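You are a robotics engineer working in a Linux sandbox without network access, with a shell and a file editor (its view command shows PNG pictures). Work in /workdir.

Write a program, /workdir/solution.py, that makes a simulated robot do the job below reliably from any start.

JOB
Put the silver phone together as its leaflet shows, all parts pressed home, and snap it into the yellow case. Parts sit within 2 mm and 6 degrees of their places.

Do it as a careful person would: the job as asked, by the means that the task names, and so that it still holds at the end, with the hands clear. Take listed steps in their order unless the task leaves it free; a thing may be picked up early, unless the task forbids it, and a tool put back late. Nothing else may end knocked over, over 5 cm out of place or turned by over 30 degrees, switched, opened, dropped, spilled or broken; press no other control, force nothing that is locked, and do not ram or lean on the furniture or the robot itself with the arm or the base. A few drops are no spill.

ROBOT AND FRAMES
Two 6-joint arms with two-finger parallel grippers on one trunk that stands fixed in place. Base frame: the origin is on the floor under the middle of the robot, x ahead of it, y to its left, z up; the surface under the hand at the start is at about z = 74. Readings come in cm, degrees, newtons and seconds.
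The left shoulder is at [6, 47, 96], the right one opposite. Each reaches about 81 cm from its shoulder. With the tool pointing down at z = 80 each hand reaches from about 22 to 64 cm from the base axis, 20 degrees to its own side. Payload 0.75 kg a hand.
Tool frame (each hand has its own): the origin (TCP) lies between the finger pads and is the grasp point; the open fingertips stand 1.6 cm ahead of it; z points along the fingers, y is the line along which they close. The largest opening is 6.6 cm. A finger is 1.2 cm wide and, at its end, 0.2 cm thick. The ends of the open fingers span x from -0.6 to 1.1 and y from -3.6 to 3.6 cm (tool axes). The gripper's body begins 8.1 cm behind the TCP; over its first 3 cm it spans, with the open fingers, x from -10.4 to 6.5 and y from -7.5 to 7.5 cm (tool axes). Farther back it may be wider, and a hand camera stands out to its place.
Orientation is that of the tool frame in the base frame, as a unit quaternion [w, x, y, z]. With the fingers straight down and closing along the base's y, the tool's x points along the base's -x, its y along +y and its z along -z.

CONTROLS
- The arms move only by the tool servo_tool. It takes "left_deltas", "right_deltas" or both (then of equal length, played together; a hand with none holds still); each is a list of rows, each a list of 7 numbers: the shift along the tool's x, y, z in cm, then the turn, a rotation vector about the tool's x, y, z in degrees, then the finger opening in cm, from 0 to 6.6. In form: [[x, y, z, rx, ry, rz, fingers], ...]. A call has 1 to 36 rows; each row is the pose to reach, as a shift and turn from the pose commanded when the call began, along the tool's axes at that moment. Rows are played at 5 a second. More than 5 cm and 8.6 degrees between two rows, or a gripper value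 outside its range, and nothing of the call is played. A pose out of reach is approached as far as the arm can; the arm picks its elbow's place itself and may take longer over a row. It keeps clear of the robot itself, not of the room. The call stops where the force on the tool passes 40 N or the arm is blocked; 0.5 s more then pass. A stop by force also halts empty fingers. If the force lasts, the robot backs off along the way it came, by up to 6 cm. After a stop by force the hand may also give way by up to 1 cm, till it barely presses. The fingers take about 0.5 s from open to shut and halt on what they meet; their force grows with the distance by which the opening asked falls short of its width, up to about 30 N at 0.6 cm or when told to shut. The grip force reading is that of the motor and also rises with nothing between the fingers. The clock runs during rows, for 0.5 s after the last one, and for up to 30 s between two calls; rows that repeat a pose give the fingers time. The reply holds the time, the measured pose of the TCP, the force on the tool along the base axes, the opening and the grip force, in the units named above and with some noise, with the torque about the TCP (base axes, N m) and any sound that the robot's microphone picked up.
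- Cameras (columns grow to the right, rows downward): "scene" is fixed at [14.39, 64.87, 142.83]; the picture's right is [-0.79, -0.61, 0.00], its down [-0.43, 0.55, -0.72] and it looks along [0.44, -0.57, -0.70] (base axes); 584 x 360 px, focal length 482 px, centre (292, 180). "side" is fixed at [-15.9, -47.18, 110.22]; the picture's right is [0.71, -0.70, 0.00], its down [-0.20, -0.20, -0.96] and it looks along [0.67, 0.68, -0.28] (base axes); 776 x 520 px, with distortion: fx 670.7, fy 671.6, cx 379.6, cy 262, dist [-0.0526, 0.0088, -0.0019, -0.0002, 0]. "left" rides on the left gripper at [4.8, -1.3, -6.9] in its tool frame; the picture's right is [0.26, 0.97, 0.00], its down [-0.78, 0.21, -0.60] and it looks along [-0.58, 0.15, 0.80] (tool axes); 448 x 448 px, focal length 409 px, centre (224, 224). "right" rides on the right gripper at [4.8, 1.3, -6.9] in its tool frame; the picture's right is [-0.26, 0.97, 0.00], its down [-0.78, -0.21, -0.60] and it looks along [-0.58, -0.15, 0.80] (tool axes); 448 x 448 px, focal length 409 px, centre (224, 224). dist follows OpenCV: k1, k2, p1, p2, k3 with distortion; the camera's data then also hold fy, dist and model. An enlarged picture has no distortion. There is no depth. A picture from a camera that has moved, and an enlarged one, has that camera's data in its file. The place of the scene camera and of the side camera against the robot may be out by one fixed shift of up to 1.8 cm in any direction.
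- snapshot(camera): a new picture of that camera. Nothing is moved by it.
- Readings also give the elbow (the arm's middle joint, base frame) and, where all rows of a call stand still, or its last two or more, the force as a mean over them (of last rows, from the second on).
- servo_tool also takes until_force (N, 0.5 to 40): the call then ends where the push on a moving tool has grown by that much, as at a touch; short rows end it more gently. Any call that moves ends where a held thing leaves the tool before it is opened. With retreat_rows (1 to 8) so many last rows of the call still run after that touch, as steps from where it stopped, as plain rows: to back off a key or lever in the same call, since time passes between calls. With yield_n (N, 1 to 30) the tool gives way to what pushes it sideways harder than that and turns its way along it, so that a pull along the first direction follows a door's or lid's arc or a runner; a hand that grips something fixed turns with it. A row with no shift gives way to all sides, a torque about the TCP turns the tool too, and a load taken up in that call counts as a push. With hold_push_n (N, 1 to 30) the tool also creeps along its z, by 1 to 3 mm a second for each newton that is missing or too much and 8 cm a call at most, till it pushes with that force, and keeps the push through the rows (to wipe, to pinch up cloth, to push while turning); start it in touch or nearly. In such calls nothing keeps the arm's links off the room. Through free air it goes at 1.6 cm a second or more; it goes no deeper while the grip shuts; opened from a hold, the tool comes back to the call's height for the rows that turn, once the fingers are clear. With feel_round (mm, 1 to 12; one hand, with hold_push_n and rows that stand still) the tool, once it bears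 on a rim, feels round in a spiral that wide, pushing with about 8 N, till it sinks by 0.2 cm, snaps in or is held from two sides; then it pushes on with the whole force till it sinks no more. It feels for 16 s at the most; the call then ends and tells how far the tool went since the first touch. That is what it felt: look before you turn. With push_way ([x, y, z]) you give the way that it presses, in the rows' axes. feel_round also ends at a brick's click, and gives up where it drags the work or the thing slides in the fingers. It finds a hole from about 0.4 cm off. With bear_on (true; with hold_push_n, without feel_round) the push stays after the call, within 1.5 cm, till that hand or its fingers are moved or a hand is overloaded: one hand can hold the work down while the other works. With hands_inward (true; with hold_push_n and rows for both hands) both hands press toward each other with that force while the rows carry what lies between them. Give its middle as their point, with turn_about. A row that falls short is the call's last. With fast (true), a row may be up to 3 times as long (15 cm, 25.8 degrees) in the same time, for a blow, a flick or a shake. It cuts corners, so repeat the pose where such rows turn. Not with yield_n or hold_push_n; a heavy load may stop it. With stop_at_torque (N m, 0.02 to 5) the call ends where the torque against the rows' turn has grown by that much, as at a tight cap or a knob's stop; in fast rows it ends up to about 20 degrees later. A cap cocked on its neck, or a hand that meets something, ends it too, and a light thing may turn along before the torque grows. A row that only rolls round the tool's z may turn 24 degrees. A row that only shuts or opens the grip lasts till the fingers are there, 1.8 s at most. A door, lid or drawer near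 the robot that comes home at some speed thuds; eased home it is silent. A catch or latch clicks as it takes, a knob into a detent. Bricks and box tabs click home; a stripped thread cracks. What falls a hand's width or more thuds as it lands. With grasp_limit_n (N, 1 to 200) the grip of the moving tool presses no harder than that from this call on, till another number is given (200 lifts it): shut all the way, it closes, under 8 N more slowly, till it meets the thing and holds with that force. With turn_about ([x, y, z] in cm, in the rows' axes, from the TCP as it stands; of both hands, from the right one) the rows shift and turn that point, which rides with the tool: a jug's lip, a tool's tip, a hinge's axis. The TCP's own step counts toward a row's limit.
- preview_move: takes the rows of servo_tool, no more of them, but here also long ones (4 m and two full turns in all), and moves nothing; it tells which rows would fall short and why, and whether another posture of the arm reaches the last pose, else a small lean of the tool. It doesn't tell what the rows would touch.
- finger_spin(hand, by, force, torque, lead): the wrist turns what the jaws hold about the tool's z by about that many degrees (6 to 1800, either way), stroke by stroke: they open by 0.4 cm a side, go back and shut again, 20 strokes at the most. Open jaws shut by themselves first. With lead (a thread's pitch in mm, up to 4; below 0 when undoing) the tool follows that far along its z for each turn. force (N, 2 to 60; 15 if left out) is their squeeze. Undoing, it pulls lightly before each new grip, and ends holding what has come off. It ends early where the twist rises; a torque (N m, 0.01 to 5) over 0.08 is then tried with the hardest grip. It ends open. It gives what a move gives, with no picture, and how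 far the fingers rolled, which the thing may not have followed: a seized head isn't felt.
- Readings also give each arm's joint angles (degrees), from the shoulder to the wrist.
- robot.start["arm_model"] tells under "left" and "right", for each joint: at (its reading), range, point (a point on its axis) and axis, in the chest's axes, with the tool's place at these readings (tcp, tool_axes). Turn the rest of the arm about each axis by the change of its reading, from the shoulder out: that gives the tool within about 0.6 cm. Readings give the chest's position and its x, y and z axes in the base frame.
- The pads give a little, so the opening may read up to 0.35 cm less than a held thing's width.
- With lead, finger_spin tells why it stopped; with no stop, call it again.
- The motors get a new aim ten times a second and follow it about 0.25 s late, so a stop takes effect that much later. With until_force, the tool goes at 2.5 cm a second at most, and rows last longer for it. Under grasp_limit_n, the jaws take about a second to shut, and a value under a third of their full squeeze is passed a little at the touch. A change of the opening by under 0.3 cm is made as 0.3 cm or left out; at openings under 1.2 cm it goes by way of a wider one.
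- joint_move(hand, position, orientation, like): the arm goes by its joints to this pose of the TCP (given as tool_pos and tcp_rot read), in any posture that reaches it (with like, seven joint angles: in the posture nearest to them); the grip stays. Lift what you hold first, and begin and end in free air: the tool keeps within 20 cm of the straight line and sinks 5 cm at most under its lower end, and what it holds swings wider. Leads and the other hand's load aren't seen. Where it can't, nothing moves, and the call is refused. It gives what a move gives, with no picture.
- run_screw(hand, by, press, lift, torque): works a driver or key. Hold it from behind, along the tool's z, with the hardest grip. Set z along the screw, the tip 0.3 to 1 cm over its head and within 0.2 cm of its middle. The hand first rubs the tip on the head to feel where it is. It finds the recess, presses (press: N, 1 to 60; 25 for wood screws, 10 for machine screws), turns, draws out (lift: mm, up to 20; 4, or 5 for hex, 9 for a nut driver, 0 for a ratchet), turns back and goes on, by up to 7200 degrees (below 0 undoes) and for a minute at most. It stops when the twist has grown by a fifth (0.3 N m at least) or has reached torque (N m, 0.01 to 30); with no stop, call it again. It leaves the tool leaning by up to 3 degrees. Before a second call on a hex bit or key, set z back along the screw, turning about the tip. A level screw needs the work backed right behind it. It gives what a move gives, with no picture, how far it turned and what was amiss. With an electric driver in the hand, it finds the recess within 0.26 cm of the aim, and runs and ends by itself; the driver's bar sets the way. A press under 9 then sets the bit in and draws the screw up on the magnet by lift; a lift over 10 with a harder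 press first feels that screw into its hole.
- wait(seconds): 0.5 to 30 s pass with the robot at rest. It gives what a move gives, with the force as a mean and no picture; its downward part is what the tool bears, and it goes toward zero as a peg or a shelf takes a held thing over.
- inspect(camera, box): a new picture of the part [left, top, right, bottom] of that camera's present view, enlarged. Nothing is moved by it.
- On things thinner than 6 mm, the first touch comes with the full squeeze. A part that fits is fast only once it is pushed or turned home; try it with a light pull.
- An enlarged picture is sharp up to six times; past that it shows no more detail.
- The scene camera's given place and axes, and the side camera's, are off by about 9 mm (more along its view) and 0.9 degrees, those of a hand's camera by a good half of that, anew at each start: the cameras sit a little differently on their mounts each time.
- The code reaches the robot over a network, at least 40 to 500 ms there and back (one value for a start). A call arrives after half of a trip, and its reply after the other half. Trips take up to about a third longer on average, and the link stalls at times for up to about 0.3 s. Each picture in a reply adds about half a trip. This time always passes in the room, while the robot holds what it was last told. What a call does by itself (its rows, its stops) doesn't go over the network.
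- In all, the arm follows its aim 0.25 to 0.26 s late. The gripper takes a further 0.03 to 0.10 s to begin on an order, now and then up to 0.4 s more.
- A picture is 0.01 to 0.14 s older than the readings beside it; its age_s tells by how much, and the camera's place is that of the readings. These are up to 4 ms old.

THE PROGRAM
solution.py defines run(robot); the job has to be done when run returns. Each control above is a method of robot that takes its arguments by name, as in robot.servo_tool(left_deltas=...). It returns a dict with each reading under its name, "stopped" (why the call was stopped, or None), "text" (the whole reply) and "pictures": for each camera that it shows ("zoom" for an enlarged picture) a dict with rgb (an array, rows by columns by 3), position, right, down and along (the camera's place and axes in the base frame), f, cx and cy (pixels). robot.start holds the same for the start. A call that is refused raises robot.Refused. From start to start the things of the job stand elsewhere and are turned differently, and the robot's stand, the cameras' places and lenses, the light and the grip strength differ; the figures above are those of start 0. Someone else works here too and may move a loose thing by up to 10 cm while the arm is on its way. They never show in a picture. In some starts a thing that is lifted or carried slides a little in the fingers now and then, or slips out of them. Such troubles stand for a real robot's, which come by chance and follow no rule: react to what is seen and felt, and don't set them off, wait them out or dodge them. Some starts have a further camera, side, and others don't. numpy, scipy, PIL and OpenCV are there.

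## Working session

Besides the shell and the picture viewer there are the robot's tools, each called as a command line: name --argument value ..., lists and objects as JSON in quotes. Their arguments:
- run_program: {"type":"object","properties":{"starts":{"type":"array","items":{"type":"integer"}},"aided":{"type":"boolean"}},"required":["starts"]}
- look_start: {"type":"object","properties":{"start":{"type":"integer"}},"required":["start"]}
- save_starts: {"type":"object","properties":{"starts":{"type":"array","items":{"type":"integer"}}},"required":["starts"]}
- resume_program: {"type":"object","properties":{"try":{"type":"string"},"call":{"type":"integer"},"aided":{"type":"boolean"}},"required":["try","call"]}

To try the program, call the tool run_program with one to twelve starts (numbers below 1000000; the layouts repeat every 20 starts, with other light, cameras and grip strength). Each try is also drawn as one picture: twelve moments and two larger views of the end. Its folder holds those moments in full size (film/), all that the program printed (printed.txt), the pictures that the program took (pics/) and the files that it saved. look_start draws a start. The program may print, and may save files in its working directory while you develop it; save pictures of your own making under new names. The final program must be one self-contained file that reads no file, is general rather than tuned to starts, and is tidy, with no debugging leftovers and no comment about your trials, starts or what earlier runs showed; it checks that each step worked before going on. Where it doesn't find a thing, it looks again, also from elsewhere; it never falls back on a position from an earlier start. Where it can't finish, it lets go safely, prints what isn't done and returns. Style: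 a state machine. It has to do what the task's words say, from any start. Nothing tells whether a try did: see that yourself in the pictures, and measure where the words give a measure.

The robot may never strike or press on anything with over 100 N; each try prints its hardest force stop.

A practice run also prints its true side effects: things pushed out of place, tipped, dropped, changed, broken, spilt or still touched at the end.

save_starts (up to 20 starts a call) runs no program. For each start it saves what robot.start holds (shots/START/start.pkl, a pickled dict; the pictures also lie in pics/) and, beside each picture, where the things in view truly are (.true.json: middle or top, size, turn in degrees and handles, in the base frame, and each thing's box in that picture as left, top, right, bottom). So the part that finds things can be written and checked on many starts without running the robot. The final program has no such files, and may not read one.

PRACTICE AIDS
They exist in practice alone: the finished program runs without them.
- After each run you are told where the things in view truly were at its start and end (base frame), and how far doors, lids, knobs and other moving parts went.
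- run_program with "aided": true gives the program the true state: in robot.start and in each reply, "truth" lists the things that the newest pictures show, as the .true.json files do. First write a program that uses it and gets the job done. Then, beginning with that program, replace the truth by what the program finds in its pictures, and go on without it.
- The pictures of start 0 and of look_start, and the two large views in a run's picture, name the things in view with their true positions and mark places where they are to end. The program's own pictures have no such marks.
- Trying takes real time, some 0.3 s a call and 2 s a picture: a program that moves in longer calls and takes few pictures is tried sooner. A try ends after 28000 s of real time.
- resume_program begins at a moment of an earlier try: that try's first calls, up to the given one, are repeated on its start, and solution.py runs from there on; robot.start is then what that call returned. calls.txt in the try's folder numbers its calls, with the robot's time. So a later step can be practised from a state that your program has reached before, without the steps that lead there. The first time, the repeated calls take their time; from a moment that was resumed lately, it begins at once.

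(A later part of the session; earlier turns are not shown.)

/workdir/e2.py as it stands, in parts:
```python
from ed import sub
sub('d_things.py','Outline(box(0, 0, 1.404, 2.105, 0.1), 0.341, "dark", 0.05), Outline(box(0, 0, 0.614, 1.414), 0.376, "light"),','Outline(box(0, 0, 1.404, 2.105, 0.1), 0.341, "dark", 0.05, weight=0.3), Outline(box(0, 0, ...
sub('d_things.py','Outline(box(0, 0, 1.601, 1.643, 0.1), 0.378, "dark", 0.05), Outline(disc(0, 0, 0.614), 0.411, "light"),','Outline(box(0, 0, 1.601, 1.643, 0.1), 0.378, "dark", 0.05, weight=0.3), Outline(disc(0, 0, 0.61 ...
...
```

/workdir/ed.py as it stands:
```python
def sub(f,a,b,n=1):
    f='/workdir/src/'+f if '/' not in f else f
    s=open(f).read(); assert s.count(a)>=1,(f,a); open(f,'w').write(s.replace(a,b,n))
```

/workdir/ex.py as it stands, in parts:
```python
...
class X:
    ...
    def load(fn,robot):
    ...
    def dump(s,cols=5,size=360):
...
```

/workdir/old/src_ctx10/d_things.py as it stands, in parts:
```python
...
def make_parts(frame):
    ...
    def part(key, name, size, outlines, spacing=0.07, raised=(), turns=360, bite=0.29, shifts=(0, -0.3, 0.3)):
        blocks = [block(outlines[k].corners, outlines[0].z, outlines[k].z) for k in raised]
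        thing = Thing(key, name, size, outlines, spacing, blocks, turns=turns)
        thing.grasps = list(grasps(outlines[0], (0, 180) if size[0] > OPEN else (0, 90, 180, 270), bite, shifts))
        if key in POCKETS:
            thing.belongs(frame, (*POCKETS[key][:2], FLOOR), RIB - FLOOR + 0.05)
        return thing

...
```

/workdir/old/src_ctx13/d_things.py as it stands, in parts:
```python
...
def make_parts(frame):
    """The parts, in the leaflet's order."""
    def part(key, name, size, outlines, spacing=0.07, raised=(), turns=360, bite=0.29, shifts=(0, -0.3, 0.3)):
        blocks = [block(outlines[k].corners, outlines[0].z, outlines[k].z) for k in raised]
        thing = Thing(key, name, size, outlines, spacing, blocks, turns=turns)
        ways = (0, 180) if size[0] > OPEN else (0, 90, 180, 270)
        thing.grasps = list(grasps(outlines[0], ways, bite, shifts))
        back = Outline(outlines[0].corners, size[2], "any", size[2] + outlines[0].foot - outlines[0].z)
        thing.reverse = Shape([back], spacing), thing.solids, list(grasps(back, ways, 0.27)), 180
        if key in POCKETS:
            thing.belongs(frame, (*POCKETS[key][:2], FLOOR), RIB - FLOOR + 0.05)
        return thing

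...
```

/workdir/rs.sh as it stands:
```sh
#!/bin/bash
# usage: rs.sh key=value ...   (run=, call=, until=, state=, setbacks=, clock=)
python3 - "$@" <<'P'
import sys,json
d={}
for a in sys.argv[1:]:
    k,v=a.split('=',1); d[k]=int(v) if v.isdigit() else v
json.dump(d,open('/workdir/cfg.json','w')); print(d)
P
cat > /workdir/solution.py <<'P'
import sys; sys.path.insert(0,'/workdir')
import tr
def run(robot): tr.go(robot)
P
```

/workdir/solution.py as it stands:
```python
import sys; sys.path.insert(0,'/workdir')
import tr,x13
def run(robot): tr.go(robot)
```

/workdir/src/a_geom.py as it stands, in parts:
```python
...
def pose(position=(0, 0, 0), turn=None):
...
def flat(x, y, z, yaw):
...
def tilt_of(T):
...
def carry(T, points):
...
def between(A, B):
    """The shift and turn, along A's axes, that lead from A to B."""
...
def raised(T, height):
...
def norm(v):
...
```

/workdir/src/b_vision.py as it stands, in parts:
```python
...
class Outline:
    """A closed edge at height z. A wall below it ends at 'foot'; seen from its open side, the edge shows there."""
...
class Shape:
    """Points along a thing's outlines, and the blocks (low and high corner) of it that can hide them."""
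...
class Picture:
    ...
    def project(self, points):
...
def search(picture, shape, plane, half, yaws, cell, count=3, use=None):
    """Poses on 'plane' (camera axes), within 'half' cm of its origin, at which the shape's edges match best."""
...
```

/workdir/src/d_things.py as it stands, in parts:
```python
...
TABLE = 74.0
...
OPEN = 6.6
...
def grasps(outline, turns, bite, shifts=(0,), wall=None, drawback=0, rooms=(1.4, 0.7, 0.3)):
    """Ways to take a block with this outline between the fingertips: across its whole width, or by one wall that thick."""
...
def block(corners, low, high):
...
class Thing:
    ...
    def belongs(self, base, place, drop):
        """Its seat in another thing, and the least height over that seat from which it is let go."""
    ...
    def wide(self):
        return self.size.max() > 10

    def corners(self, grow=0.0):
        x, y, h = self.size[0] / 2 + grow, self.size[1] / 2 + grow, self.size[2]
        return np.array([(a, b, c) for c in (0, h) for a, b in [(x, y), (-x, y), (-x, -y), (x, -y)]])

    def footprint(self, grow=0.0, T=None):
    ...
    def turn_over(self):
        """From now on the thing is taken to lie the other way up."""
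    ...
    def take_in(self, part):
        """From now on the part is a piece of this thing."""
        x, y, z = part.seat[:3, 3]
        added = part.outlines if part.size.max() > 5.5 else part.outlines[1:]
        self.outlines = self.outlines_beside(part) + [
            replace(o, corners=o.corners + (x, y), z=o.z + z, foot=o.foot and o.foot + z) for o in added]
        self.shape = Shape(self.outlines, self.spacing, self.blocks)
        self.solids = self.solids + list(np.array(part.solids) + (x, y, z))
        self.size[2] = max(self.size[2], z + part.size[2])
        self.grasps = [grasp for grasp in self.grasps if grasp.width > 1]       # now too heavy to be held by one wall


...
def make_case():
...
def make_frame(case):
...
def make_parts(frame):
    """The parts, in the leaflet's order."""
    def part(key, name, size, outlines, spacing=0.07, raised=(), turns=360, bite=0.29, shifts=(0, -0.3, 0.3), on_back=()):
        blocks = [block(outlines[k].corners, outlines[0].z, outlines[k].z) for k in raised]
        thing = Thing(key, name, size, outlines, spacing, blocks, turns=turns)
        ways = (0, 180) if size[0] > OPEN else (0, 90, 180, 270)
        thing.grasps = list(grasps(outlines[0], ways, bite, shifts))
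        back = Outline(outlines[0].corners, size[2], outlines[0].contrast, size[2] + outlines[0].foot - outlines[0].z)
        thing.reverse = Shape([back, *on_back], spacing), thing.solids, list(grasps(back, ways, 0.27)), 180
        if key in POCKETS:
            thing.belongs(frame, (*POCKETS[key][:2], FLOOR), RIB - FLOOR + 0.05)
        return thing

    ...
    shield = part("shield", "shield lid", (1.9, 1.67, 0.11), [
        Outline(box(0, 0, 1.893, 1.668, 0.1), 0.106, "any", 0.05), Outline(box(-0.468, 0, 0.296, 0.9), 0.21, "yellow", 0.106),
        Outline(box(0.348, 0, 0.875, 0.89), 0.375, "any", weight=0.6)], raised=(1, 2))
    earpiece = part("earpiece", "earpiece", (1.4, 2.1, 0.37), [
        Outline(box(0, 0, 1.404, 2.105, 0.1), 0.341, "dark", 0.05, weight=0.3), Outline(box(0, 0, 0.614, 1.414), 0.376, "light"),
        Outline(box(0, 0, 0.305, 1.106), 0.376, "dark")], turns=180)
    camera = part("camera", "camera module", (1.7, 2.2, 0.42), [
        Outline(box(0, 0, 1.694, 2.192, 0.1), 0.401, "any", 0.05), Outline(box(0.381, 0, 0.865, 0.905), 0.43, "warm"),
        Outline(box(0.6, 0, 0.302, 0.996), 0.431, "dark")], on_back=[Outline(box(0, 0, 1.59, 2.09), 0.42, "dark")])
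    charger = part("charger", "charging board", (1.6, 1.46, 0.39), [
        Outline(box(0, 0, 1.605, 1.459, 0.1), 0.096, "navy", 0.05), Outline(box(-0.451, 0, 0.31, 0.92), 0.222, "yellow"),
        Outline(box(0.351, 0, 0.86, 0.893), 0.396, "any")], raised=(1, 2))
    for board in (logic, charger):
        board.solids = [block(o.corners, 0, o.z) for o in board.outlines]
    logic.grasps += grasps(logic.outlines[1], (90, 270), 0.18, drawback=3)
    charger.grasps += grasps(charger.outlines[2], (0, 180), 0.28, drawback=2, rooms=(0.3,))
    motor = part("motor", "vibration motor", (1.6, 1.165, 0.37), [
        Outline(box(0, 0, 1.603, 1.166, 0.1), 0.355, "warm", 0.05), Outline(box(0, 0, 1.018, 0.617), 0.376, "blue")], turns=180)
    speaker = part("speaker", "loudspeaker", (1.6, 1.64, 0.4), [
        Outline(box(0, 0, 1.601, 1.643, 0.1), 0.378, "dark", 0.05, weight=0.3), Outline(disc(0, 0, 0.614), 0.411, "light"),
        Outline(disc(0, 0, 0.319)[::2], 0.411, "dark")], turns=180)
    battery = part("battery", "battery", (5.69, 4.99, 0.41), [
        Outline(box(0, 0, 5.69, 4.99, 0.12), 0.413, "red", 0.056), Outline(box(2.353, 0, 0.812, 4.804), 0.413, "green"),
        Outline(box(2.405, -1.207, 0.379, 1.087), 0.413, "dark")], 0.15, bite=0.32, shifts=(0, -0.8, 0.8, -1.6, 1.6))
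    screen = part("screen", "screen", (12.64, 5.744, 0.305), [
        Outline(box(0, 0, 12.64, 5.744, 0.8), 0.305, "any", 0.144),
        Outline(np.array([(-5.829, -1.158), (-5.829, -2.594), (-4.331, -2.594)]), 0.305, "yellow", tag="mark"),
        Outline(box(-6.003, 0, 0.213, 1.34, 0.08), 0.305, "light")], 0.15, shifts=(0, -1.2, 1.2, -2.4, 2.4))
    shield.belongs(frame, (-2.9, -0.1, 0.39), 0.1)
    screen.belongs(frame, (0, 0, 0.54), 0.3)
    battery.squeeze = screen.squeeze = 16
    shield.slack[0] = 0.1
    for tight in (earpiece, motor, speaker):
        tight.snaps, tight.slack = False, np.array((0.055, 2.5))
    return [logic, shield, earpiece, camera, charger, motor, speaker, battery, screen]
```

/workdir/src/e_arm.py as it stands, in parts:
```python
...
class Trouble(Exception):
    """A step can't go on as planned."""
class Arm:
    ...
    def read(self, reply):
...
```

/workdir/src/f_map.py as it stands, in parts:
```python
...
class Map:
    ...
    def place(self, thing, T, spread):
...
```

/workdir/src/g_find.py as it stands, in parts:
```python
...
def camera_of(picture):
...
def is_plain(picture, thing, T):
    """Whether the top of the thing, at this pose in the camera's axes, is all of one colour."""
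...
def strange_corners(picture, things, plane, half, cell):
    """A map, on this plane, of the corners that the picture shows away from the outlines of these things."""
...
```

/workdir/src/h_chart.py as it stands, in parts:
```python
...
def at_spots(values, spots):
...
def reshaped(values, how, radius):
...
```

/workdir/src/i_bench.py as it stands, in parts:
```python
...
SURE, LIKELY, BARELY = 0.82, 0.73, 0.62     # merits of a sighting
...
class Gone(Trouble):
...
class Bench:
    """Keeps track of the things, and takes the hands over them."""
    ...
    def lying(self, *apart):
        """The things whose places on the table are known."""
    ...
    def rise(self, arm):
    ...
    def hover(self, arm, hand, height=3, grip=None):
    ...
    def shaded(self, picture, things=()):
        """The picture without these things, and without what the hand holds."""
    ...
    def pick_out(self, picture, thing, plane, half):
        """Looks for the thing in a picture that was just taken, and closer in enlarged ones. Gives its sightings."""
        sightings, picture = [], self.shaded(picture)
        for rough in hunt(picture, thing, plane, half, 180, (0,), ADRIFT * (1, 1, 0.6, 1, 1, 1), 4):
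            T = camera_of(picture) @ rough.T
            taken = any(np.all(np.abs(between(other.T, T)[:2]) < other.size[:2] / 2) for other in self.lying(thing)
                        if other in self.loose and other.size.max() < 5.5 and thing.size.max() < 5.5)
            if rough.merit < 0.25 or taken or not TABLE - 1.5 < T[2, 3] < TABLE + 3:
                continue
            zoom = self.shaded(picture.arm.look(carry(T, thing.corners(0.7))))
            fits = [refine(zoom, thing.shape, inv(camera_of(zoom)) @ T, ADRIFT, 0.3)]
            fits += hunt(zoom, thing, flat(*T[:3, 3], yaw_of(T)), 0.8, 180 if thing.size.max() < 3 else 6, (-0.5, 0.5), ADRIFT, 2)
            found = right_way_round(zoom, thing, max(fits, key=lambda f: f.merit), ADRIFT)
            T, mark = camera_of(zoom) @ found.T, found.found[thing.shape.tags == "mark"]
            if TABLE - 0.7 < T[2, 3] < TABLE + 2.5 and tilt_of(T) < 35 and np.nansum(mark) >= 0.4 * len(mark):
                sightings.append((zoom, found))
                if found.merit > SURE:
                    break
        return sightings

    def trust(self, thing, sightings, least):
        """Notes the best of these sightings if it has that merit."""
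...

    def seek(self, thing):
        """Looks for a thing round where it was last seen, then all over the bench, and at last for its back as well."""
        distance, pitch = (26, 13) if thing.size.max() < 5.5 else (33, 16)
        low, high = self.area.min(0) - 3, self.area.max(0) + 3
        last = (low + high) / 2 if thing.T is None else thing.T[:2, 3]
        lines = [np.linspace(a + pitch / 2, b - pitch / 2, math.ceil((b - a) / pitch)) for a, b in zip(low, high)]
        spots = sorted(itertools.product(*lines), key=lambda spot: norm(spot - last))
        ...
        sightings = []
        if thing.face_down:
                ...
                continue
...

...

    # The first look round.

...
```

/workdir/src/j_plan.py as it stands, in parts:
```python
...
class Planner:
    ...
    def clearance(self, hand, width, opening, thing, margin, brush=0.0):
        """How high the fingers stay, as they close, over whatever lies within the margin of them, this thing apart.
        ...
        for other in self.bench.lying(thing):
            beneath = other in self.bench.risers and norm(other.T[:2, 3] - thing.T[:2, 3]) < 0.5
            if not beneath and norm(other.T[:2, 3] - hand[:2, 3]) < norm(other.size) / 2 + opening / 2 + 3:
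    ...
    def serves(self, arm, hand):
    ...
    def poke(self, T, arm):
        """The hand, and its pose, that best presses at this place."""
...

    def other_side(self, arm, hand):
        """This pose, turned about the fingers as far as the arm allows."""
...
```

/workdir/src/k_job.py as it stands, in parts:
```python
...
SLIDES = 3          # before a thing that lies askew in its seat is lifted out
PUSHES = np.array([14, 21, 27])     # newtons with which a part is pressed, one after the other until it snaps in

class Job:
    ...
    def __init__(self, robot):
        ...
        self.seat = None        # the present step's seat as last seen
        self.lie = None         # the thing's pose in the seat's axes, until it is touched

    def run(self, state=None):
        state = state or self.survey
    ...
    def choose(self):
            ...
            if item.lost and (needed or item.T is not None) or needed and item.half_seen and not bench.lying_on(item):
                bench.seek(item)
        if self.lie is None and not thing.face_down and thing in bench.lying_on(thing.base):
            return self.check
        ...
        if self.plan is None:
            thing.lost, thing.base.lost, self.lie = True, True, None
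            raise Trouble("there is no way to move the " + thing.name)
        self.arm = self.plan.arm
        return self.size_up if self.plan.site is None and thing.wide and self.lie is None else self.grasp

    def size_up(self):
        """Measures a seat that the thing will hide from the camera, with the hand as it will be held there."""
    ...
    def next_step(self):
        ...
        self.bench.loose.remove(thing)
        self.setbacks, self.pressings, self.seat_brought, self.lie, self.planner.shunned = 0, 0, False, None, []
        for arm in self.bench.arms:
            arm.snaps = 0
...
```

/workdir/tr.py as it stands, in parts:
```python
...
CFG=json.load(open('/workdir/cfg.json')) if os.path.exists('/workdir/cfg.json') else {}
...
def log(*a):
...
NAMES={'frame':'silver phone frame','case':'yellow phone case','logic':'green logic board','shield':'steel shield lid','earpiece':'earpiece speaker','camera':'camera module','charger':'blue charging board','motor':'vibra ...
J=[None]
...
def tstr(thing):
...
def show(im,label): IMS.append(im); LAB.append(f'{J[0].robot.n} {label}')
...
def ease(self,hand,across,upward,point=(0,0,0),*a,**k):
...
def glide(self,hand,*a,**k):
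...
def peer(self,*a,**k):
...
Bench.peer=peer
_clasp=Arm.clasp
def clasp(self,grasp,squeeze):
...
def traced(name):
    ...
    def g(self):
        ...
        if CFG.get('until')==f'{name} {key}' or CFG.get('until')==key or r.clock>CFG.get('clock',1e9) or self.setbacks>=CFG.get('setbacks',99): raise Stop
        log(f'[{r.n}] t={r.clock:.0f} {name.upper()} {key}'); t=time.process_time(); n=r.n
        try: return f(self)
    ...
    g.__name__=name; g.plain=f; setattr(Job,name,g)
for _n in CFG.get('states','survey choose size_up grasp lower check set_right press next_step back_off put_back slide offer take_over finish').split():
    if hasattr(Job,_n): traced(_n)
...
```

View /workdir/v/a.jpg

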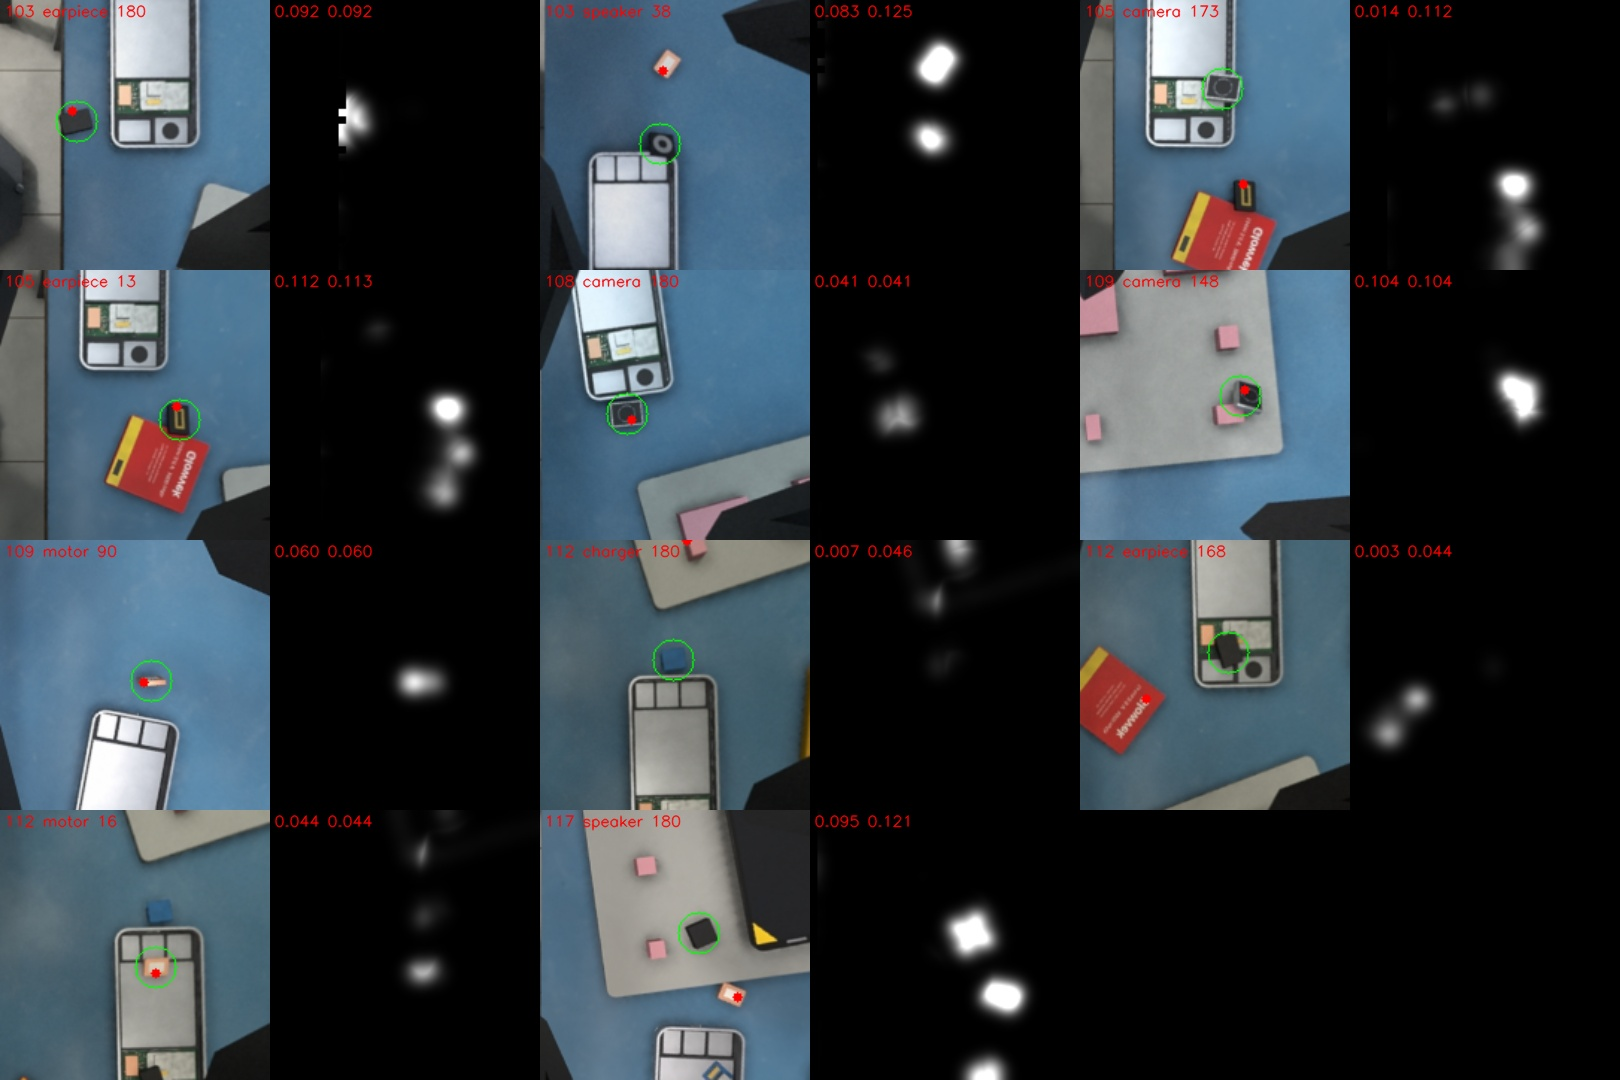

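```bash
cd /workdir && python3 - <<'E'
from ed import sub
sub('d_things.py','''turns=360, bite=0.29, shifts=(0, -0.3, 0.3), on_back=()):''','''turns=360, bite=0.29, shifts=(0, -0.3, 0.3)):''')
sub('d_things.py','''        ways = (0, 180) if size[0] > OPEN else (0, 90, 180, 270)
        thing.grasps = list(grasps(outlines[0], ways, bite, shifts))
        back = Outline(outlines[0].corners, size[2], outlines[0].contrast, size[2] + outlines[0].foot - outlines[0].z)
        thing.reverse = Shape([back, *on_back], spacing), thing.solids, list(grasps(back, ways, 0.27)), 180
''','''        thing.grasps = list(grasps(outlines[0], (0, 180) if size[0] > OPEN else (0, 90, 180, 270), bite, shifts))
''')
sub('d_things.py',''', on_back=[Outline(box(0, 0, 1.59, 2.09), 0.42, "dark")])''',')')
sub('d_things.py','''    for board in (logic, charger):
        board.solids = [block(o.corners, 0, o.z) for o in board.outlines]
    logic.grasps += grasps(logic.outlines[1], (90, 270), 0.18, drawback=3)
    charger.grasps += grasps(charger.outlines[2], (0, 180), 0.28, drawback=2, rooms=(0.3,))
''','')
sub('d_things.py','''    shield.belongs(frame,''','''    for thing in (logic, earpiece, camera, charger, motor, speaker, battery):
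        edge, height = thing.outlines[0], thing.size[2]
        back = [Outline(edge.corners, height, edge.contrast, height + edge.foot - edge.z)]
        back += [Outline(box(0, 0, 1.59, 2.09), height, "dark")] * (thing is camera)
        thing.reverse = Shape(back, thing.spacing), thing.solids, list(grasps(back[0], (0, 90, 180, 270), 0.27)), 180
    for board in (logic, charger):
        board.solids = [block(o.corners, 0, o.z) for o in board.outlines]
    logic.grasps += grasps(logic.outlines[1], (90, 270), 0.18, drawback=3)
    charger.grasps += grasps(charger.outlines[2], (0, 180), 0.28, drawback=2, rooms=(0.3,))
    shield.belongs(frame,''')
sub('d_things.py','''        return self.size.max() > 10
''','''        return self.size.max() > 10

    @property
    def small(self):
        return self.size.max() < 5.5
''')
sub('d_things.py','''part.outlines if part.size.max() > 5.5 else part.outlines[1:]''','''part.outlines[1:] if part.small else part.outlines''')
sub('i_bench.py','''            taken = any(np.all(np.abs(between(other.T, T)[:2]) < other.size[:2] / 2) for other in self.lying(thing)
                        if other in self.loose and other.size.max() < 5.5 and thing.size.max() < 5.5)''','''            taken = any(np.all(np.abs(between(other.T, T)[:2]) < other.size[:2] / 2) for other in self.lying(thing)
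                        if other in self.loose and other.small and thing.small)''')
s=open('src/i_bench.py').read()
a=s.index('    def seek(self, thing):'); b=s.index('    # The first look round.')
s=s[:a]+'''    def look_for(self, thing, spots=(), pictures=None):
        """Looks for a thing, and for its back: from three sides where it was last seen, and then over these spots.

        Tells whether it was found. If a list is given, the pictures are added to it."""
        last = self.area.mean(0) if thing.T is None else thing.T[:2, 3]
        spots = sorted(spots, key=lambda spot: norm(spot - last))
        views = [(0, last), (-50, last), (50, last), *itertools.product((0, -50, 35), spots)]
        distance, sightings = 26 if thing.small else 33, []
        if thing.face_down:
            thing.turn_over()
        for count, (swing, spot) in enumerate(views):
            plane = pose((*spot, TABLE + 0.6))
            picture = self.peer(plane[:3, 3], distance, swing)
            if picture is None:
                continue
            sightings = sorted(sightings + self.pick_out(picture, thing, plane, distance / 2), key=lambda s: s[1].merit)[-1:]
            least = np.interp(count, (0, 2), (SURE, LIKELY)) if thing.small else BARELY
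            if self.trust(thing, sightings, least) or thing.reverse and self.find_back(picture, thing, plane, distance / 2):
                return True
            if pictures is not None:
                pictures.append(picture)
        return bool(spots) and self.trust(thing, sightings, BARELY)

    def find_back(self, picture, thing, plane, half):
        """Looks whether a part lies face down here. Its back is a plain rectangle, as the risers and the case's opening are."""
        thing.turn_over()
        decoys = [other for other in (self.case, self.pad, *self.risers) if not other.lost]
        sightings = self.pick_out(self.shaded(picture, decoys), thing, plane, half)
        if not self.trust(thing, [(zoom, found) for zoom, found in sightings if is_plain(zoom, thing, found.T)], SURE):
            thing.turn_over()
        return thing.face_down

    def seek(self, thing):
        """Looks for a thing all over the bench."""
        pitch = 13 if thing.small else 16
        low, high = self.area.min(0) - 3, self.area.max(0) + 3
        lines = [np.linspace(a + pitch / 2, b - pitch / 2, math.ceil((b - a) / pitch)) for a, b in zip(low, high)]
        if not self.look_for(thing, list(itertools.product(*lines))):
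            raise Gone(thing)

    def strange_spot(self, pictures, near, apart):
        """Where these pictures show something unknown near this spot, and away from those others."""
        things, cell, n = self.lying(), 0.1, 100
        spots = near + cell * np.mgrid[-n:n + 1, -n:n + 1].transpose(1, 2, 0)
        maps = [strange_corners(self.shaded(picture, [thing for thing in things if thing.small]), things,
                                pose((*near, TABLE + 0.6)), (n + 0.5) * cell, cell) for picture in pictures]
        strange = np.median(maps, axis=0) * at_spots(reshaped(self.chart.low, cv2.MORPH_ERODE, CELL), spots)
        strange = (cv2.GaussianBlur(strange, (0, 0), 0.5 / cell) + 0.004) / (1 + np.square(spots - near).sum(2) / 50)
        for spot in apart:
            strange[np.linalg.norm(spots - spot, axis=2) < 2] *= 0.3
        return spots[np.unravel_index(np.argmax(strange), strange.shape)]

'''+s[b:]
open('src/i_bench.py','w').write(s)
sub('j_plan.py','''            beneath = other in self.bench.risers and norm(''','''            beneath = other in self.bench.risers and not thing.lost and norm(''')
sub('j_plan.py','''    def other_side(self, arm, hand):''','''    def stroke(self, thing, spot, arm, turn):
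        """The hand that best brushes over a thing at this spot, clear of the others, and its poses at both ends.

        It goes the way of 'turn' if that is as good as any, and not toward the table's edge."""
        arm, hand = self.poke(pose((*spot, TABLE)), arm)
        options = []
        for aside in range(-150, 181, 30):
            way = rot([0, 0, turn + aside])[:, 0]
            path = [pose(way * along) @ hand for along in (-2.4, -1.8, -1.2, -0.6, 0, 0.6, 1.2)]
            grounds = [-self.clearance(place, 0, 0.3, thing, 0.25) for place in path]
            height = max(max(grounds) + 0.3, 0.65 - self.clearance(hand, 0, 0.05, thing, -0.1))
            ends = [raised(place, height) for place in (path[0], path[-1])]
            brink = not at_spots(self.bench.chart.low, spot + np.outer((3, 5), way[:2])).all()
            if all(self.serves(arm, end) for end in ends):
                options.append((height + brink + abs(aside) / 1000, ends))
        if not options:
            raise Trouble("no hand can brush over the " + thing.name)
        return arm, *min(options, key=lambda option: option[0])[1]

    def other_side(self, arm, hand):''')
sub('k_job.py','''PUSHES = ''','''STROKES = 3         # over a fallen part that can't be made out, before it is sought farther off
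PUSHES = ''')
sub('k_job.py','''        self.lie = None         # the thing's pose in the seat's axes, until it is touched
''','''        self.lie = None         # the thing's pose in the seat's axes, until it is touched
        self.missing, self.brushed = None, []       # the thing that is sought, and the spots that a finger has brushed over
''')
sub('k_job.py','''                bench.seek(item)
        if self.lie is None''','''                self.missing = item
                return self.search
        if self.lie is None''')
sub('k_job.py','''            thing.lost, thing.base.lost, self.lie = True, True, None
            raise Trouble("there is no way to move the " + thing.name)
''','''            thing.lost, self.lie = True, None
            if thing.small and tilt_of(thing.T) > 15 and len(self.brushed) < STROKES:
                self.missing = thing
                self.brushed.append(thing.T[:2, 3])
                return self.topple
            thing.base.lost = True
            raise Trouble("there is no way to move the " + thing.name)
''')
sub('k_job.py','''    def size_up(self):''','''    def search(self):
        """Looks for the missing thing. A small one that has fallen and can't be made out may stand on edge."""
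        bench, thing, pictures = self.bench, self.missing, []
        if thing.T is None or not thing.small or len(self.brushed) >= STROKES:
            bench.seek(thing)
        elif not bench.look_for(thing, pictures=pictures):
            self.brushed.append(bench.strange_spot(pictures, thing.T[:2, 3], self.brushed) if pictures else thing.T[:2, 3])
            return self.topple
        return self.choose

    def topple(self):
        """Brushes over the spot where a part seems to stand on edge or to lean, so that it falls flat."""
        print("Brushing over the spot where it may stand:", self.missing.name)
        self.arm, start, end = self.planner.stroke(self.missing, self.brushed[-1], self.arm, 70 * len(self.brushed))
        self.bench.hover(self.arm, start, 2.5, 0)
        self.arm.glide(raised(start, 0.2), stride=0.8)
        self.arm.ease(start, 0.3, 0.1, turn=5, tries=5)
        self.arm.glide(end, stride=0.4)
        self.bench.rise(self.arm)
        return self.search

    def size_up(self):''')
sub('k_job.py','''        self.setbacks, self.pressings, self.seat_brought, self.lie, self.planner.shunned = 0, 0, False, None, []
''','''        self.setbacks, self.pressings, self.seat_brought, self.lie = 0, 0, False, None
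        self.brushed, self.planner.shunned = [], []
''')
E
grep -n "5\.5" src/*.py | grep -v "5\.5[0-9]" ; sed -i "s/'survey choose size_up/'survey choose search topple size_up/" tr.py; python3 -c "import dev; b=dev.make_parts(dev.make_frame(dev.make_case())); print([ (p.key,p.reverse is not None) for p in b])"
```

```text
src/d_things.py:87:        return self.size.max() < 5.5
[('logic', True), ('shield', False), ('earpiece', True), ('camera', True), ('charger', True), ('motor', True), ('speaker', True), ('battery', True), ('screen', False)]
```

```bash
cd /workdir && cat > t58.py <<'E'
# turn the toss samples into checkpoints
from t55 import *
import tr
fresh={p.key:p for p in make_parts(make_frame(make_case()))}
for f in sorted(glob.glob('runs/075_*/toss_*.pkl')):
    job,thing,V,t,truth,n=pickle.load(open(f,'rb'))
    if t['tilt']<30: continue
    b=job.bench; fr=truth['silver phone frame']['centre']; off=b.frame.T[:2,3]-fr[:2]
    for p in b.parts:
        if p.face_down: p.turn_over()
        p.reverse=fresh[p.key].reverse
        if p not in b.loose and p.key not in('logic','shield'):
            u=truth[tr.NAMES[p.key]]
            if u['tilt']<20:
                b.loose.append(p); p.lost=False; p.level=False; b.map.place(p,flat(u['centre'][0]+off[0],u['centre'][1]+off[1],u['centre'][2]-p.size[2]/2,u['yaw']),ADRIFT)
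    job.missing,job.brushed,job.lie=None,[],None
    pickle.dump((job,'choose',truth),open(f"{f.rsplit('/',1)[0]}/ck_{n}.pkl",'wb')); print(f[5:17],thing.key,t['tilt'],n,job.steps[0].key)
E
python3 t58.py
python3 - <<'E'
s=open('/workdir/tr.py').read()
s=s.replace("        log(f'[{r.n}] t={r.clock:.0f} {name.upper()} {key}')","        J.append(len(self.steps))\n        if J[1]-J[-1]>=CFG.get('steps',99): raise Stop\n        log(f'[{r.n}] t={r.clock:.0f} {name.upper()} {key}')")
s=s.replace("_clasp=Arm.clasp","""_ss=Bench.strange_spot
def strange_spot(self,pictures,near,apart):
    s=_ss(self,pictures,near,apart); log('  STRANGE',s,'near',near,tstr(J[0].missing))
    for p in pictures:
        im=p.rgb.astype(np.uint8).copy(); cv2.circle(im,tuple(p.project(carry(inv(camera_of(p)),[[*s,TABLE+.6]]))[0].astype(int).tolist()),20,(255,0,0),1); show(im,'strange')
    return s
Bench.strange_spot=strange_spot
_po=Bench.pick_out
def pick_out(self,picture,thing,*a):
    r=_po(self,picture,thing,*a); log(f'  [{J[0].robot.n}] pick_out',thing.key,'back' if thing.face_down else 'face',[(round(f.merit,2),(camera_of(z)@f.T)[:3,3].round(1).tolist(),round(tilt_of(camera_of(z)@f.T)))+((bool(is_plain(z,thing,f.T)),) if thing.face_down else ()) for z,f in r]); return r
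Bench.pick_out=pick_out
_clasp=Arm.clasp""")
open('/workdir/tr.py','w').write(s)
E
```

```text
075_start103 earpiece 180 187 earpiece
075_start103 speaker 38 289 speaker
075_start105 camera 173 224 camera
075_start108 camera 180 219 camera
075_start109 camera 148 211 camera
075_start109 motor 90 259 motor
075_start112 charger 180 213 charger
075_start112 earpiece 168 164 earpiece
075_start117 speaker 180 303 speaker
```

```bash
cd /workdir && ./rs.sh run=x calls=075_start103:289,075_start105:224,075_start109:259,075_start112:164 steps=1 setbacks=10
```

```text
{'run': 'x', 'calls': '075_start103:289,075_start105:224,075_start109:259,075_start112:164', 'steps': 1, 'setbacks': 10}
```

resume_program --try "075_start109" --call 259 --aided true

```text
start 109: the program ran to its end; ended at 574 s after 76 calls; force stops 0; side effects: none; picture: runs/076_start109/film.png
truly, at the start (base frame, cm): yellow phone case middle [48.3, -5.9, 74.4], turned -89.0 degrees; earpiece speaker middle [39.8, 19.7, 75.5], turned -5.0 degrees; square loudspeaker middle [40.3, -29.3, 75.5], turned -77.0 degrees; vibration motor middle [42.6, -34.3, 75.5], turned 15.0 degrees; silver phone frame middle [29.4, -6.4, 74.3], turned -80.0 degrees; green logic board middle [46.8, 8.5, 75.4], turned -95.0 degrees; steel shield lid middle [48.7, 13.9, 75.4], turned -81.0 degrees; camera module middle [48.7, 18.9, 75.5], turned -104.0 degrees; blue charging board middle [38.0, -24.3, 75.5], turned -57.0 degrees; slim red battery middle [55.4, 30.1, 74.2], turned 77.0 degrees; black touch screen middle [48.0, -25.7, 75.4], turned -68.0 degrees; square parts board middle [44.8, -27.2, 74.6], turned -65.0 degrees; square parts board middle [43.5, 13.9, 74.6], turned -95.0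 degrees; smartphone leaflet middle [68.5, -8.0, 87.3], turned -89.0 degrees
truly, at the end (base frame, cm): yellow phone case middle [48.3, -5.9, 74.4], turned -89.0 degrees; earpiece speaker middle [30.3, 8.6, 74.2], turned -23.0 degrees; square loudspeaker middle [40.3, -29.3, 75.5], turned -77.0 degrees; vibration motor middle [29.4, -5.3, 74.3], turned -80.0 degrees; silver phone frame middle [30.2, 0.1, 74.3], turned -79.0 degrees; green logic board middle [29.7, 3.0, 74.3], turned -79.0 degrees; steel shield lid middle [29.6, 3.0, 74.5], turned -79.0 degrees; camera module middle [49.9, 17.8, 75.3], turned -164.0 degrees; blue charging board middle [36.9, -23.0, 74.7], turned -140.0 degrees; slim red battery middle [55.4, 30.1, 74.2], turned 77.0 degrees; black touch screen middle [48.0, -25.7, 75.4], turned -68.0 degrees; square parts board middle [43.5, 13.9, 74.6], turned -95.0 degrees; square parts board middle [44.8, -27.2, 74.6], turned -65.0 degrees; green lead middle [30.9, 45.5, 74.2]; green plug middle [42.1, 42.1, 74.5], turned -90.0 degrees; green plug middle [42.1, 48.9, 74.5], turned -90.0 degrees
Brushing over the spot where it may stand: vibration motor
Pressed home: vibration motor
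stopped by cfg
calls 335 pics 39 clock 574
```

resume_program --try "075_start112" --call 164 --aided true

```text
start 112: the program ran to its end; ended at 533 s after 131 calls; force stops 0; side effects: none; picture: runs/077_start112/film.png
truly, at the start (base frame, cm): yellow phone case middle [44.7, 6.7, 74.4], turned -85.0 degrees; earpiece speaker middle [31.2, 35.9, 75.5], turned -21.0 degrees; square loudspeaker middle [32.3, -12.4, 75.5], turned -120.0 degrees; vibration motor middle [30.6, -17.6, 75.5], turned -28.0 degrees; silver phone frame middle [32.8, 7.4, 74.3], turned -91.0 degrees; green logic board middle [34.9, 23.3, 75.4], turned -111.0 degrees; steel shield lid middle [38.2, 27.9, 75.4], turned -97.0 degrees; camera module middle [39.6, 32.7, 75.5], turned -120.0 degrees; blue charging board middle [34.0, -7.1, 75.5], turned -100.0 degrees; slim red battery middle [24.4, 14.8, 74.2], turned -143.0 degrees; black touch screen middle [40.4, -15.0, 75.4], turned -111.0 degrees; square parts board middle [37.1, -13.9, 74.6], turned -108.0 degrees; square parts board middle [33.1, 29.3, 74.6], turned -111.0 degrees; smartphone leaflet middle [67.4, 17.1, 87.3], turned -74.0 degrees; blue silicone pad middle [37.0, -48.8, 75.4], turned -88.0 degrees; open red phone middle [45.2, -48.8, 75.6], turned -93.0 degrees
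truly, at the end (base frame, cm): yellow phone case middle [44.7, 6.7, 74.4], turned -85.0 degrees; earpiece speaker middle [31.7, 12.8, 74.3], turned -92.0 degrees; square loudspeaker middle [32.3, -12.4, 75.5], turned -120.0 degrees; vibration motor middle [30.6, -17.6, 75.5], turned -28.0 degrees; silver phone frame middle [32.8, 7.5, 74.3], turned -92.0 degrees; green logic board middle [32.9, 10.4, 74.3], turned -92.0 degrees; steel shield lid middle [32.8, 10.4, 74.5], turned -91.0 degrees; camera module middle [39.6, 32.8, 75.5], turned -120.0 degrees; blue charging board middle [34.0, -7.1, 75.5], turned -100.0 degrees; slim red battery middle [24.4, 14.8, 74.2], turned -143.0 degrees; black touch screen middle [40.4, -15.0, 75.4], turned -111.0 degrees; square parts board middle [33.1, 29.3, 74.6], turned -111.0 degrees; square parts board middle [37.1, -13.9, 74.6], turned -108.0 degrees; blue silicone pad middle [37.0, -48.8, 75.4], turned -88.0 degrees; smartphone leaflet middle [67.4, 17.1, 87.3], turned -74.0 degrees; open red phone middle [45.2, -48.8, 75.6], turned -93.0 degrees
Pressed home: earpiece
stopped by cfg
calls 295 pics 32 clock 532
```

```bash
cd /workdir; head -24 runs/076_start109/log.txt | cut -c1-200; echo; grep -v "ease\|follow" runs/077_start112/log.txt | head -44 | cut -c1-180; cat cfg.json
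```

```text
[259] t=461 CHOOSE motor
  plan motor right turn 0 at [-0.3  -0.    0.07] lean 0 room 1.4 bite 0.29 cost 0.35 seat cpu 0.0
[259] t=461 SEARCH motor
  [265] pick_out motor face [(0.34, [27.1, 1.3, 75.4], 2), (0.33, [32.3, -7.9, 74.3], 4), (0.33, [32.0, -8.1, 75.1], 3), (0.35, [27.1, 1.4, 75.3], 0)]
  [269] pick_out motor back [(0.56, [27.1, 1.4, 75.4], 1, False), (0.7, [27.1, 1.4, 75.3], 1, False), (0.54, [27.1, 1.4, 75.4], 1, False), (0.37, [32.2, -8.2, 74.4], 2, False)]
  [275] pick_out motor face [(0.52, [32.0, -8.7, 74.3], 14), (0.53, [32.0, -8.7, 74.5], 14), (0.34, [27.7, 2.2, 75.0], 2), (0.35, [27.9, 2.8, 74.0], 7)]
  [279] pick_out motor back [(0.54, [31.9, -8.9, 74.8], 5, False), (0.59, [27.5, 1.6, 75.2], 2, False), (0.59, [27.5, 1.6, 75.2], 2, False), (0.56, [27.5, 1.6, 75.2], 3, False)]
  [284] pick_out motor face [(0.36, [31.8, -8.9, 75.0], 25), (0.34, [31.8, -8.9, 75.3], 19), (0.32, [31.7, -8.8, 75.7], 17)]
  [288] pick_out motor back [(0.54, [18.0, -10.5, 75.1], 0, False), (0.41, [32.6, -9.1, 73.5], 7, False), (0.41, [32.6, -9.1, 73.5], 7, False), (0.41, [32.5, -9.1, 73.7], 8, False)]
  STRANGE [31.61 -8.45] near [30.91 -8.95] true [32.3, -8.4] z[74.0, 75.2] yaw -3.0 tilt 90
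[288] t=481 TOPPLE motor
  [291] ease 1 calls [-0.04 -0.09 -0.22  0.09] -> [-0.03  0.05  0.03 -0.03] 0.03263248358024384
[293] t=497 SEARCH motor
  [296] pick_out motor face [(1.0, [32.0, -7.8, 74.1], 0)]
  [296] see motor s1.00 v1.00 (32.03,-7.79,74.08) yaw -3.5 tilt 0.4 moved [ -0.81  -1.71  -4.   -38.78  23.94 -17.48] true [32.3, -7.7] z[74.0, 74.4] yaw -3.0 tilt 0
[296] t=500 CHOOSE motor
  plan motor right turn 90 at [ 0.   -0.    0.07] lean 0 room 1.4 bite 0.29 cost 1.30 seat cpu 0.3
[296] t=500 GRASP motor
  [298] see motor s1.00 v1.00 (31.97,-7.79,74.00) yaw -3.5 tilt 0.2 moved [-0.09 -0.02 -0.   -0.18 -0.04  0.03] true [32.3, -7.7] z[74.0, 74.4] yaw -3.0 tilt 0
  [300] see motor s1.00 v1.00 (31.97,-7.77,74.02) yaw -3.6 tilt 0.4 moved [-0.02  0.01  0.02 -0.34 -0.13 -0.13] true [32.3, -7.7] z[74.0, 74.4] yaw -3.0 tilt 0
  [300] ease 0 calls [ 0.02  0.03 -0.05  0.  ] -> [ 0.02  0.03 -0.05  0.  ] -0.050968077956028424
  [301] ease 0 calls [ 0.02  0.06  0.01 -0.  ] -> [ 0.02  0.06  0.01 -0.  ] 0.00802825907841509
  [302] follow motor s1.00 v1.00 [-0.02 -0.01 -0.    0.    0.04  0.07]
  [304] clasp right width 1.60 opening 1.54 force 9.1

[164] t=290 CHOOSE earpiece
  plan earpiece left turn 0 at [ 0.3  -0.    0.05] lean 0 room 1.4 bite 0.29 cost 0.35 seat cpu 0.0
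[164] t=290 SEARCH earpiece
  [170] pick_out earpiece face [(0.5, [28.8, 10.7, 75.7], 5), (0.38, [32.7, 13.4, 74.2], 1), (0.36, [20.6, 14.3, 75.1], 13), (0.5, [28.9, 10.6, 75.5], 5)]
  [172] pick_out earpiece back [(0.85, [31.2, 11.3, 74.5], 12, True)]
  [172] see earpiece s0.85 v1.00 (31.22,11.32,74.47) yaw -21.3 tilt 11.5 moved [  3.46  -0.69  -2.87  -1.18 -36.    -4.04] true [32.3, 11.5] z[74.3, 75.2] yaw 159.0 tilt 168
[172] t=293 CHOOSE earpiece
  plan earpiece left turn 90 at [-0.  -0.   0.1] lean 0 room 1.4 bite 0.27 cost 0.54 seat cpu 0.0
[172] t=293 GRASP earpiece
  [174] see earpiece s0.97 v1.00 (31.12,11.42,74.34) yaw -21.7 tilt 11.4 moved [-0.14  0.08 -0.1   0.79 -0.85 -0.49] true [32.3, 11.5] z[74.3, 75.2] yaw 159.0 tilt 168
  [176] see earpiece s0.95 v1.00 (31.11,11.41,74.40) yaw -21.7 tilt 11.5 moved [-0.   -0.03  0.06 -0.61  0.97  0.1 ] true [32.3, 11.5] z[74.3, 75.2] yaw 159.0 tilt 168
  [181] clasp left width 1.40 opening 1.33 force 8.8
  [188] see frame s0.98 v0.23 (31.69,7.48,74.04) yaw -91.5 tilt 0.3 moved [-0.01 -0.03  0.02 -0.18 -0.21 -0.07] true [32.8, 7.5] z[74.0, 74.6] yaw -92.0 tilt 0
  [191] held s0.98 v0.49 moved [-0.02  0.03 -0.05 -1.72  0.41  0.42] opening 1.29 (31.07,11.53,77.68) yaw -21.3 tilt 11.7 true [32.2, 11.6] z[77.6, 78.4] yaw 159.0 tilt 169
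[191] t=329 LOWER earpiece
[191] t=329 OFFER earpiece
[198] t=351 TAKE_OVER earpiece
  [199] face [-0.1   1.04 -0.5   0.2   1.21  0.02] in hand [ -0.19  -0.97   4.35  -3.31  -0.63 179.95]
  [202] face [-0.05  0.05  0.01 -0.14 -0.96  0.07] in hand [ -0.26  -0.23   1.25   0.81   0.13 179.82]
  [206] face [ 0.01  0.01  0.04 -0.32 -0.27  0.19] in hand [ -0.08   0.02   0.71   0.12   0.85 179.64]
  [211] face [-0.04  0.   -0.01  0.05  0.01 -0.03] in hand [  0.02  -0.05   0.09  -0.56   0.19 179.98]
  [217] face [-0.   -0.02  0.    0.01 -0.01  0.05] in hand [ -0.04   0.02   0.07  -0.55   0.35 179.81]
  [219] clasp right width 2.10 opening 2.05 force 9.0
  [225] held s1.00 v0.92 moved [-0.01  0.   -0.03  0.7   0.23 -0.18] opening 2.05 (39.02,0.88,86.56) yaw -90.3 tilt 90.7 true [39.3, 0.3] z[86.0, 87.4] yaw -132.0 tilt 91
   grip None
  [229] held s1.00 v0.92 moved [ 0.01 -0.    0.   -0.15 -0.1   0.05] opening 2.05 (39.00,-7.34,91.93) yaw -179.8 tilt 0.8 true [39.0, -7.8] z[91.9, 92.3] yaw 0.0 tilt 1
[229] t=408 PUT_BACK earpiece
[235] t=426 CHOOSE earpiece
  plan earpiece right turn 180 at [-0.   -0.    0.05] lean 0 room 1.4 bite 0.29 cost 0.00 seat cpu 0.0
[235] t=426 SEARCH earpiece
  [239] pick_out earpiece face [(1.0, [28.5, -3.1, 74.1], 1)]
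  [239] see earpiece s1.00 v1.00 (28.51,-3.12,74.11) yaw -1.7 tilt 0.7 moved [ -0.01   0.12  -0.04   0.94   0.6  179.96] true [28.6, -3.5] z[74.0, 74.4] yaw -2.0 tilt 0
[239] t=431 CHOOSE earpiece
  plan earpiece left turn 0 at [ 0.3  -0.    0.05] lean 0 room 1.4 bite 0.29 cost 0.82 seat cpu 0.1
[239] t=431 GRASP earpiece
  [242] see earpiece s1.00 v0.98 (27.99,-3.40,74.07) yaw -1.6 tilt 0.1 moved [-0.53 -0.31  0.07 -0.02 -0.12  0.26] true [28.6, -3.5] z[74.0, 74.4] yaw -2.0 tilt 0
  [244] see earpiece s1.00 v1.00 (27.98,-3.37,74.03) yaw -1.5 tilt 0.0 moved [-0.02  0.02  0.02 -0.04  0.03  0.  ] true [28.6, -3.5] z[74.0, 74.4] yaw -2.0 tilt 0
  [257] clasp left width 2.10 opening 2.05 force 8.4
  [260] held s1.00 v0.93 moved [-0.01  0.   -0.02  0.53  0.21  0.36] opening 2.05 (27.83,-3.26,77.51) yaw -1.2 tilt 0.8 true [28.5, -3.4] z[77.5, 77.9] yaw -2.0 tilt 1
[260] t=467 LOWER earpiece
  [262] see frame s0.97 v0.60 (32.07,7.69,74.03) yaw -90.9 tilt 0.2 moved [0.03 0.03 0.01 0.19 0.02 0.07] true [32.8, 7.5] z[74.0, 74.6] yaw -92.0 tilt 0
  [264] held s1.00 v0.93 moved [ 0.    0.   -0.    0.47 -0.2   0.2 ] opening 2.05 (30.97,12.93,77.83) yaw -90.7 tilt 0.6 true [31.8, 12.8] z[77.8, 78.2] yaw -92.0 tilt 0
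  [267] held s0.96 v0.93 moved [ 0.   -0.    0.01  0.32 -1.03  0.11] opening 2.05 (30.87,12.91,74.67) yaw -91.0 tilt 1.1 true [31.8, 12.7] z[74.7, 75.1] yaw -92.0 tilt 0
[276] t=495 CHECK earpiece
{"run": "x", "calls": "075_start103:289,075_start105:224,075_start109:259,075_start112:164", "steps": 1, "setbacks": 10}
```

resume_program --try "075_start103" --call 289 --aided true

```text
start 103: the program ran to its end; ended at 720 s after 147 calls; force stops 0; side effects: none; picture: runs/078_start103/film.png
truly, at the start (base frame, cm): yellow phone case middle [51.4, -5.6, 74.4], turned -43.0 degrees; earpiece speaker middle [33.5, 21.8, 75.5], turned 16.0 degrees; square loudspeaker middle [40.1, -29.4, 75.5], turned -98.0 degrees; vibration motor middle [40.5, -34.9, 75.5], turned -6.0 degrees; silver phone frame middle [37.8, -6.8, 74.3], turned -90.0 degrees; green logic board middle [44.1, 14.0, 75.4], turned -74.0 degrees; steel shield lid middle [44.0, 19.6, 75.4], turned -60.0 degrees; camera module middle [42.2, 24.3, 75.5], turned -83.0 degrees; blue charging board middle [39.7, -23.9, 75.5], turned -78.0 degrees; slim red battery middle [40.9, 8.8, 74.6], turned 12.0 degrees; black touch screen middle [48.6, -28.8, 75.4], turned -89.0 degrees; square parts board middle [45.1, -29.0, 74.6], turned -86.0 degrees; square parts board middle [39.1, 17.7, 74.6], turned -74.0 degrees; blue silicone pad middle [42.0, -63.8, 75.4], turned -88.0 degrees; smartphone leaflet middle [73.3, -6.6, 87.3], turned -98.0 degrees; open red phone middle [50.2, -63.8, 75.6], turned -93.0 degrees
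truly, at the end (base frame, cm): yellow phone case middle [51.4, -5.6, 74.4], turned -43.0 degrees; earpiece speaker middle [24.6, 3.2, 74.2], turned 76.0 degrees; square loudspeaker middle [31.6, -8.3, 74.6], turned -83.0 degrees; vibration motor middle [32.1, -13.7, 74.2], turned -55.0 degrees; silver phone frame middle [29.8, -1.4, 74.3], turned -90.0 degrees; green logic board middle [29.8, 1.5, 74.3], turned -90.0 degrees; steel shield lid middle [29.7, 1.5, 74.5], turned -91.0 degrees; camera module middle [32.2, 4.2, 74.8], turned -89.0 degrees; blue charging board middle [39.6, -19.0, 74.2], turned -150.0 degrees; slim red battery middle [40.9, 8.8, 74.6], turned 12.0 degrees; black touch screen middle [48.6, -28.8, 75.4], turned -89.0 degrees; square parts board middle [45.1, -29.0, 74.6], turned -86.0 degrees; square parts board middle [39.1, 17.7, 74.6], turned -74.0 degrees; green lead middle [35.9, 45.5, 74.2]; green plug middle [47.1, 42.1, 74.5], turned -90.0 degrees; green plug middle [47.1, 48.9, 74.5], turned -90.0 degrees
[303] check speaker: Setback: the loudspeaker isn't where it was
[317] check speaker: Setback: the loudspeaker isn't where it was
[332] check speaker: Setback: the loudspeaker isn't where it was
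[347] check speaker: Setback: the loudspeaker isn't where it was
[362] check speaker: Setback: the loudspeaker isn't where it was
[377] check speaker: Setback: the loudspeaker isn't where it was
[391] check speaker: Setback: the loudspeaker isn't where it was
[405] check speaker: Setback: the loudspeaker isn't where it was
[421] check speaker: Setback: the loudspeaker isn't where it was
[436] check speaker: Setback: the loudspeaker isn't where it was
stopped by cfg
calls 436 pics 97 clock 719
```

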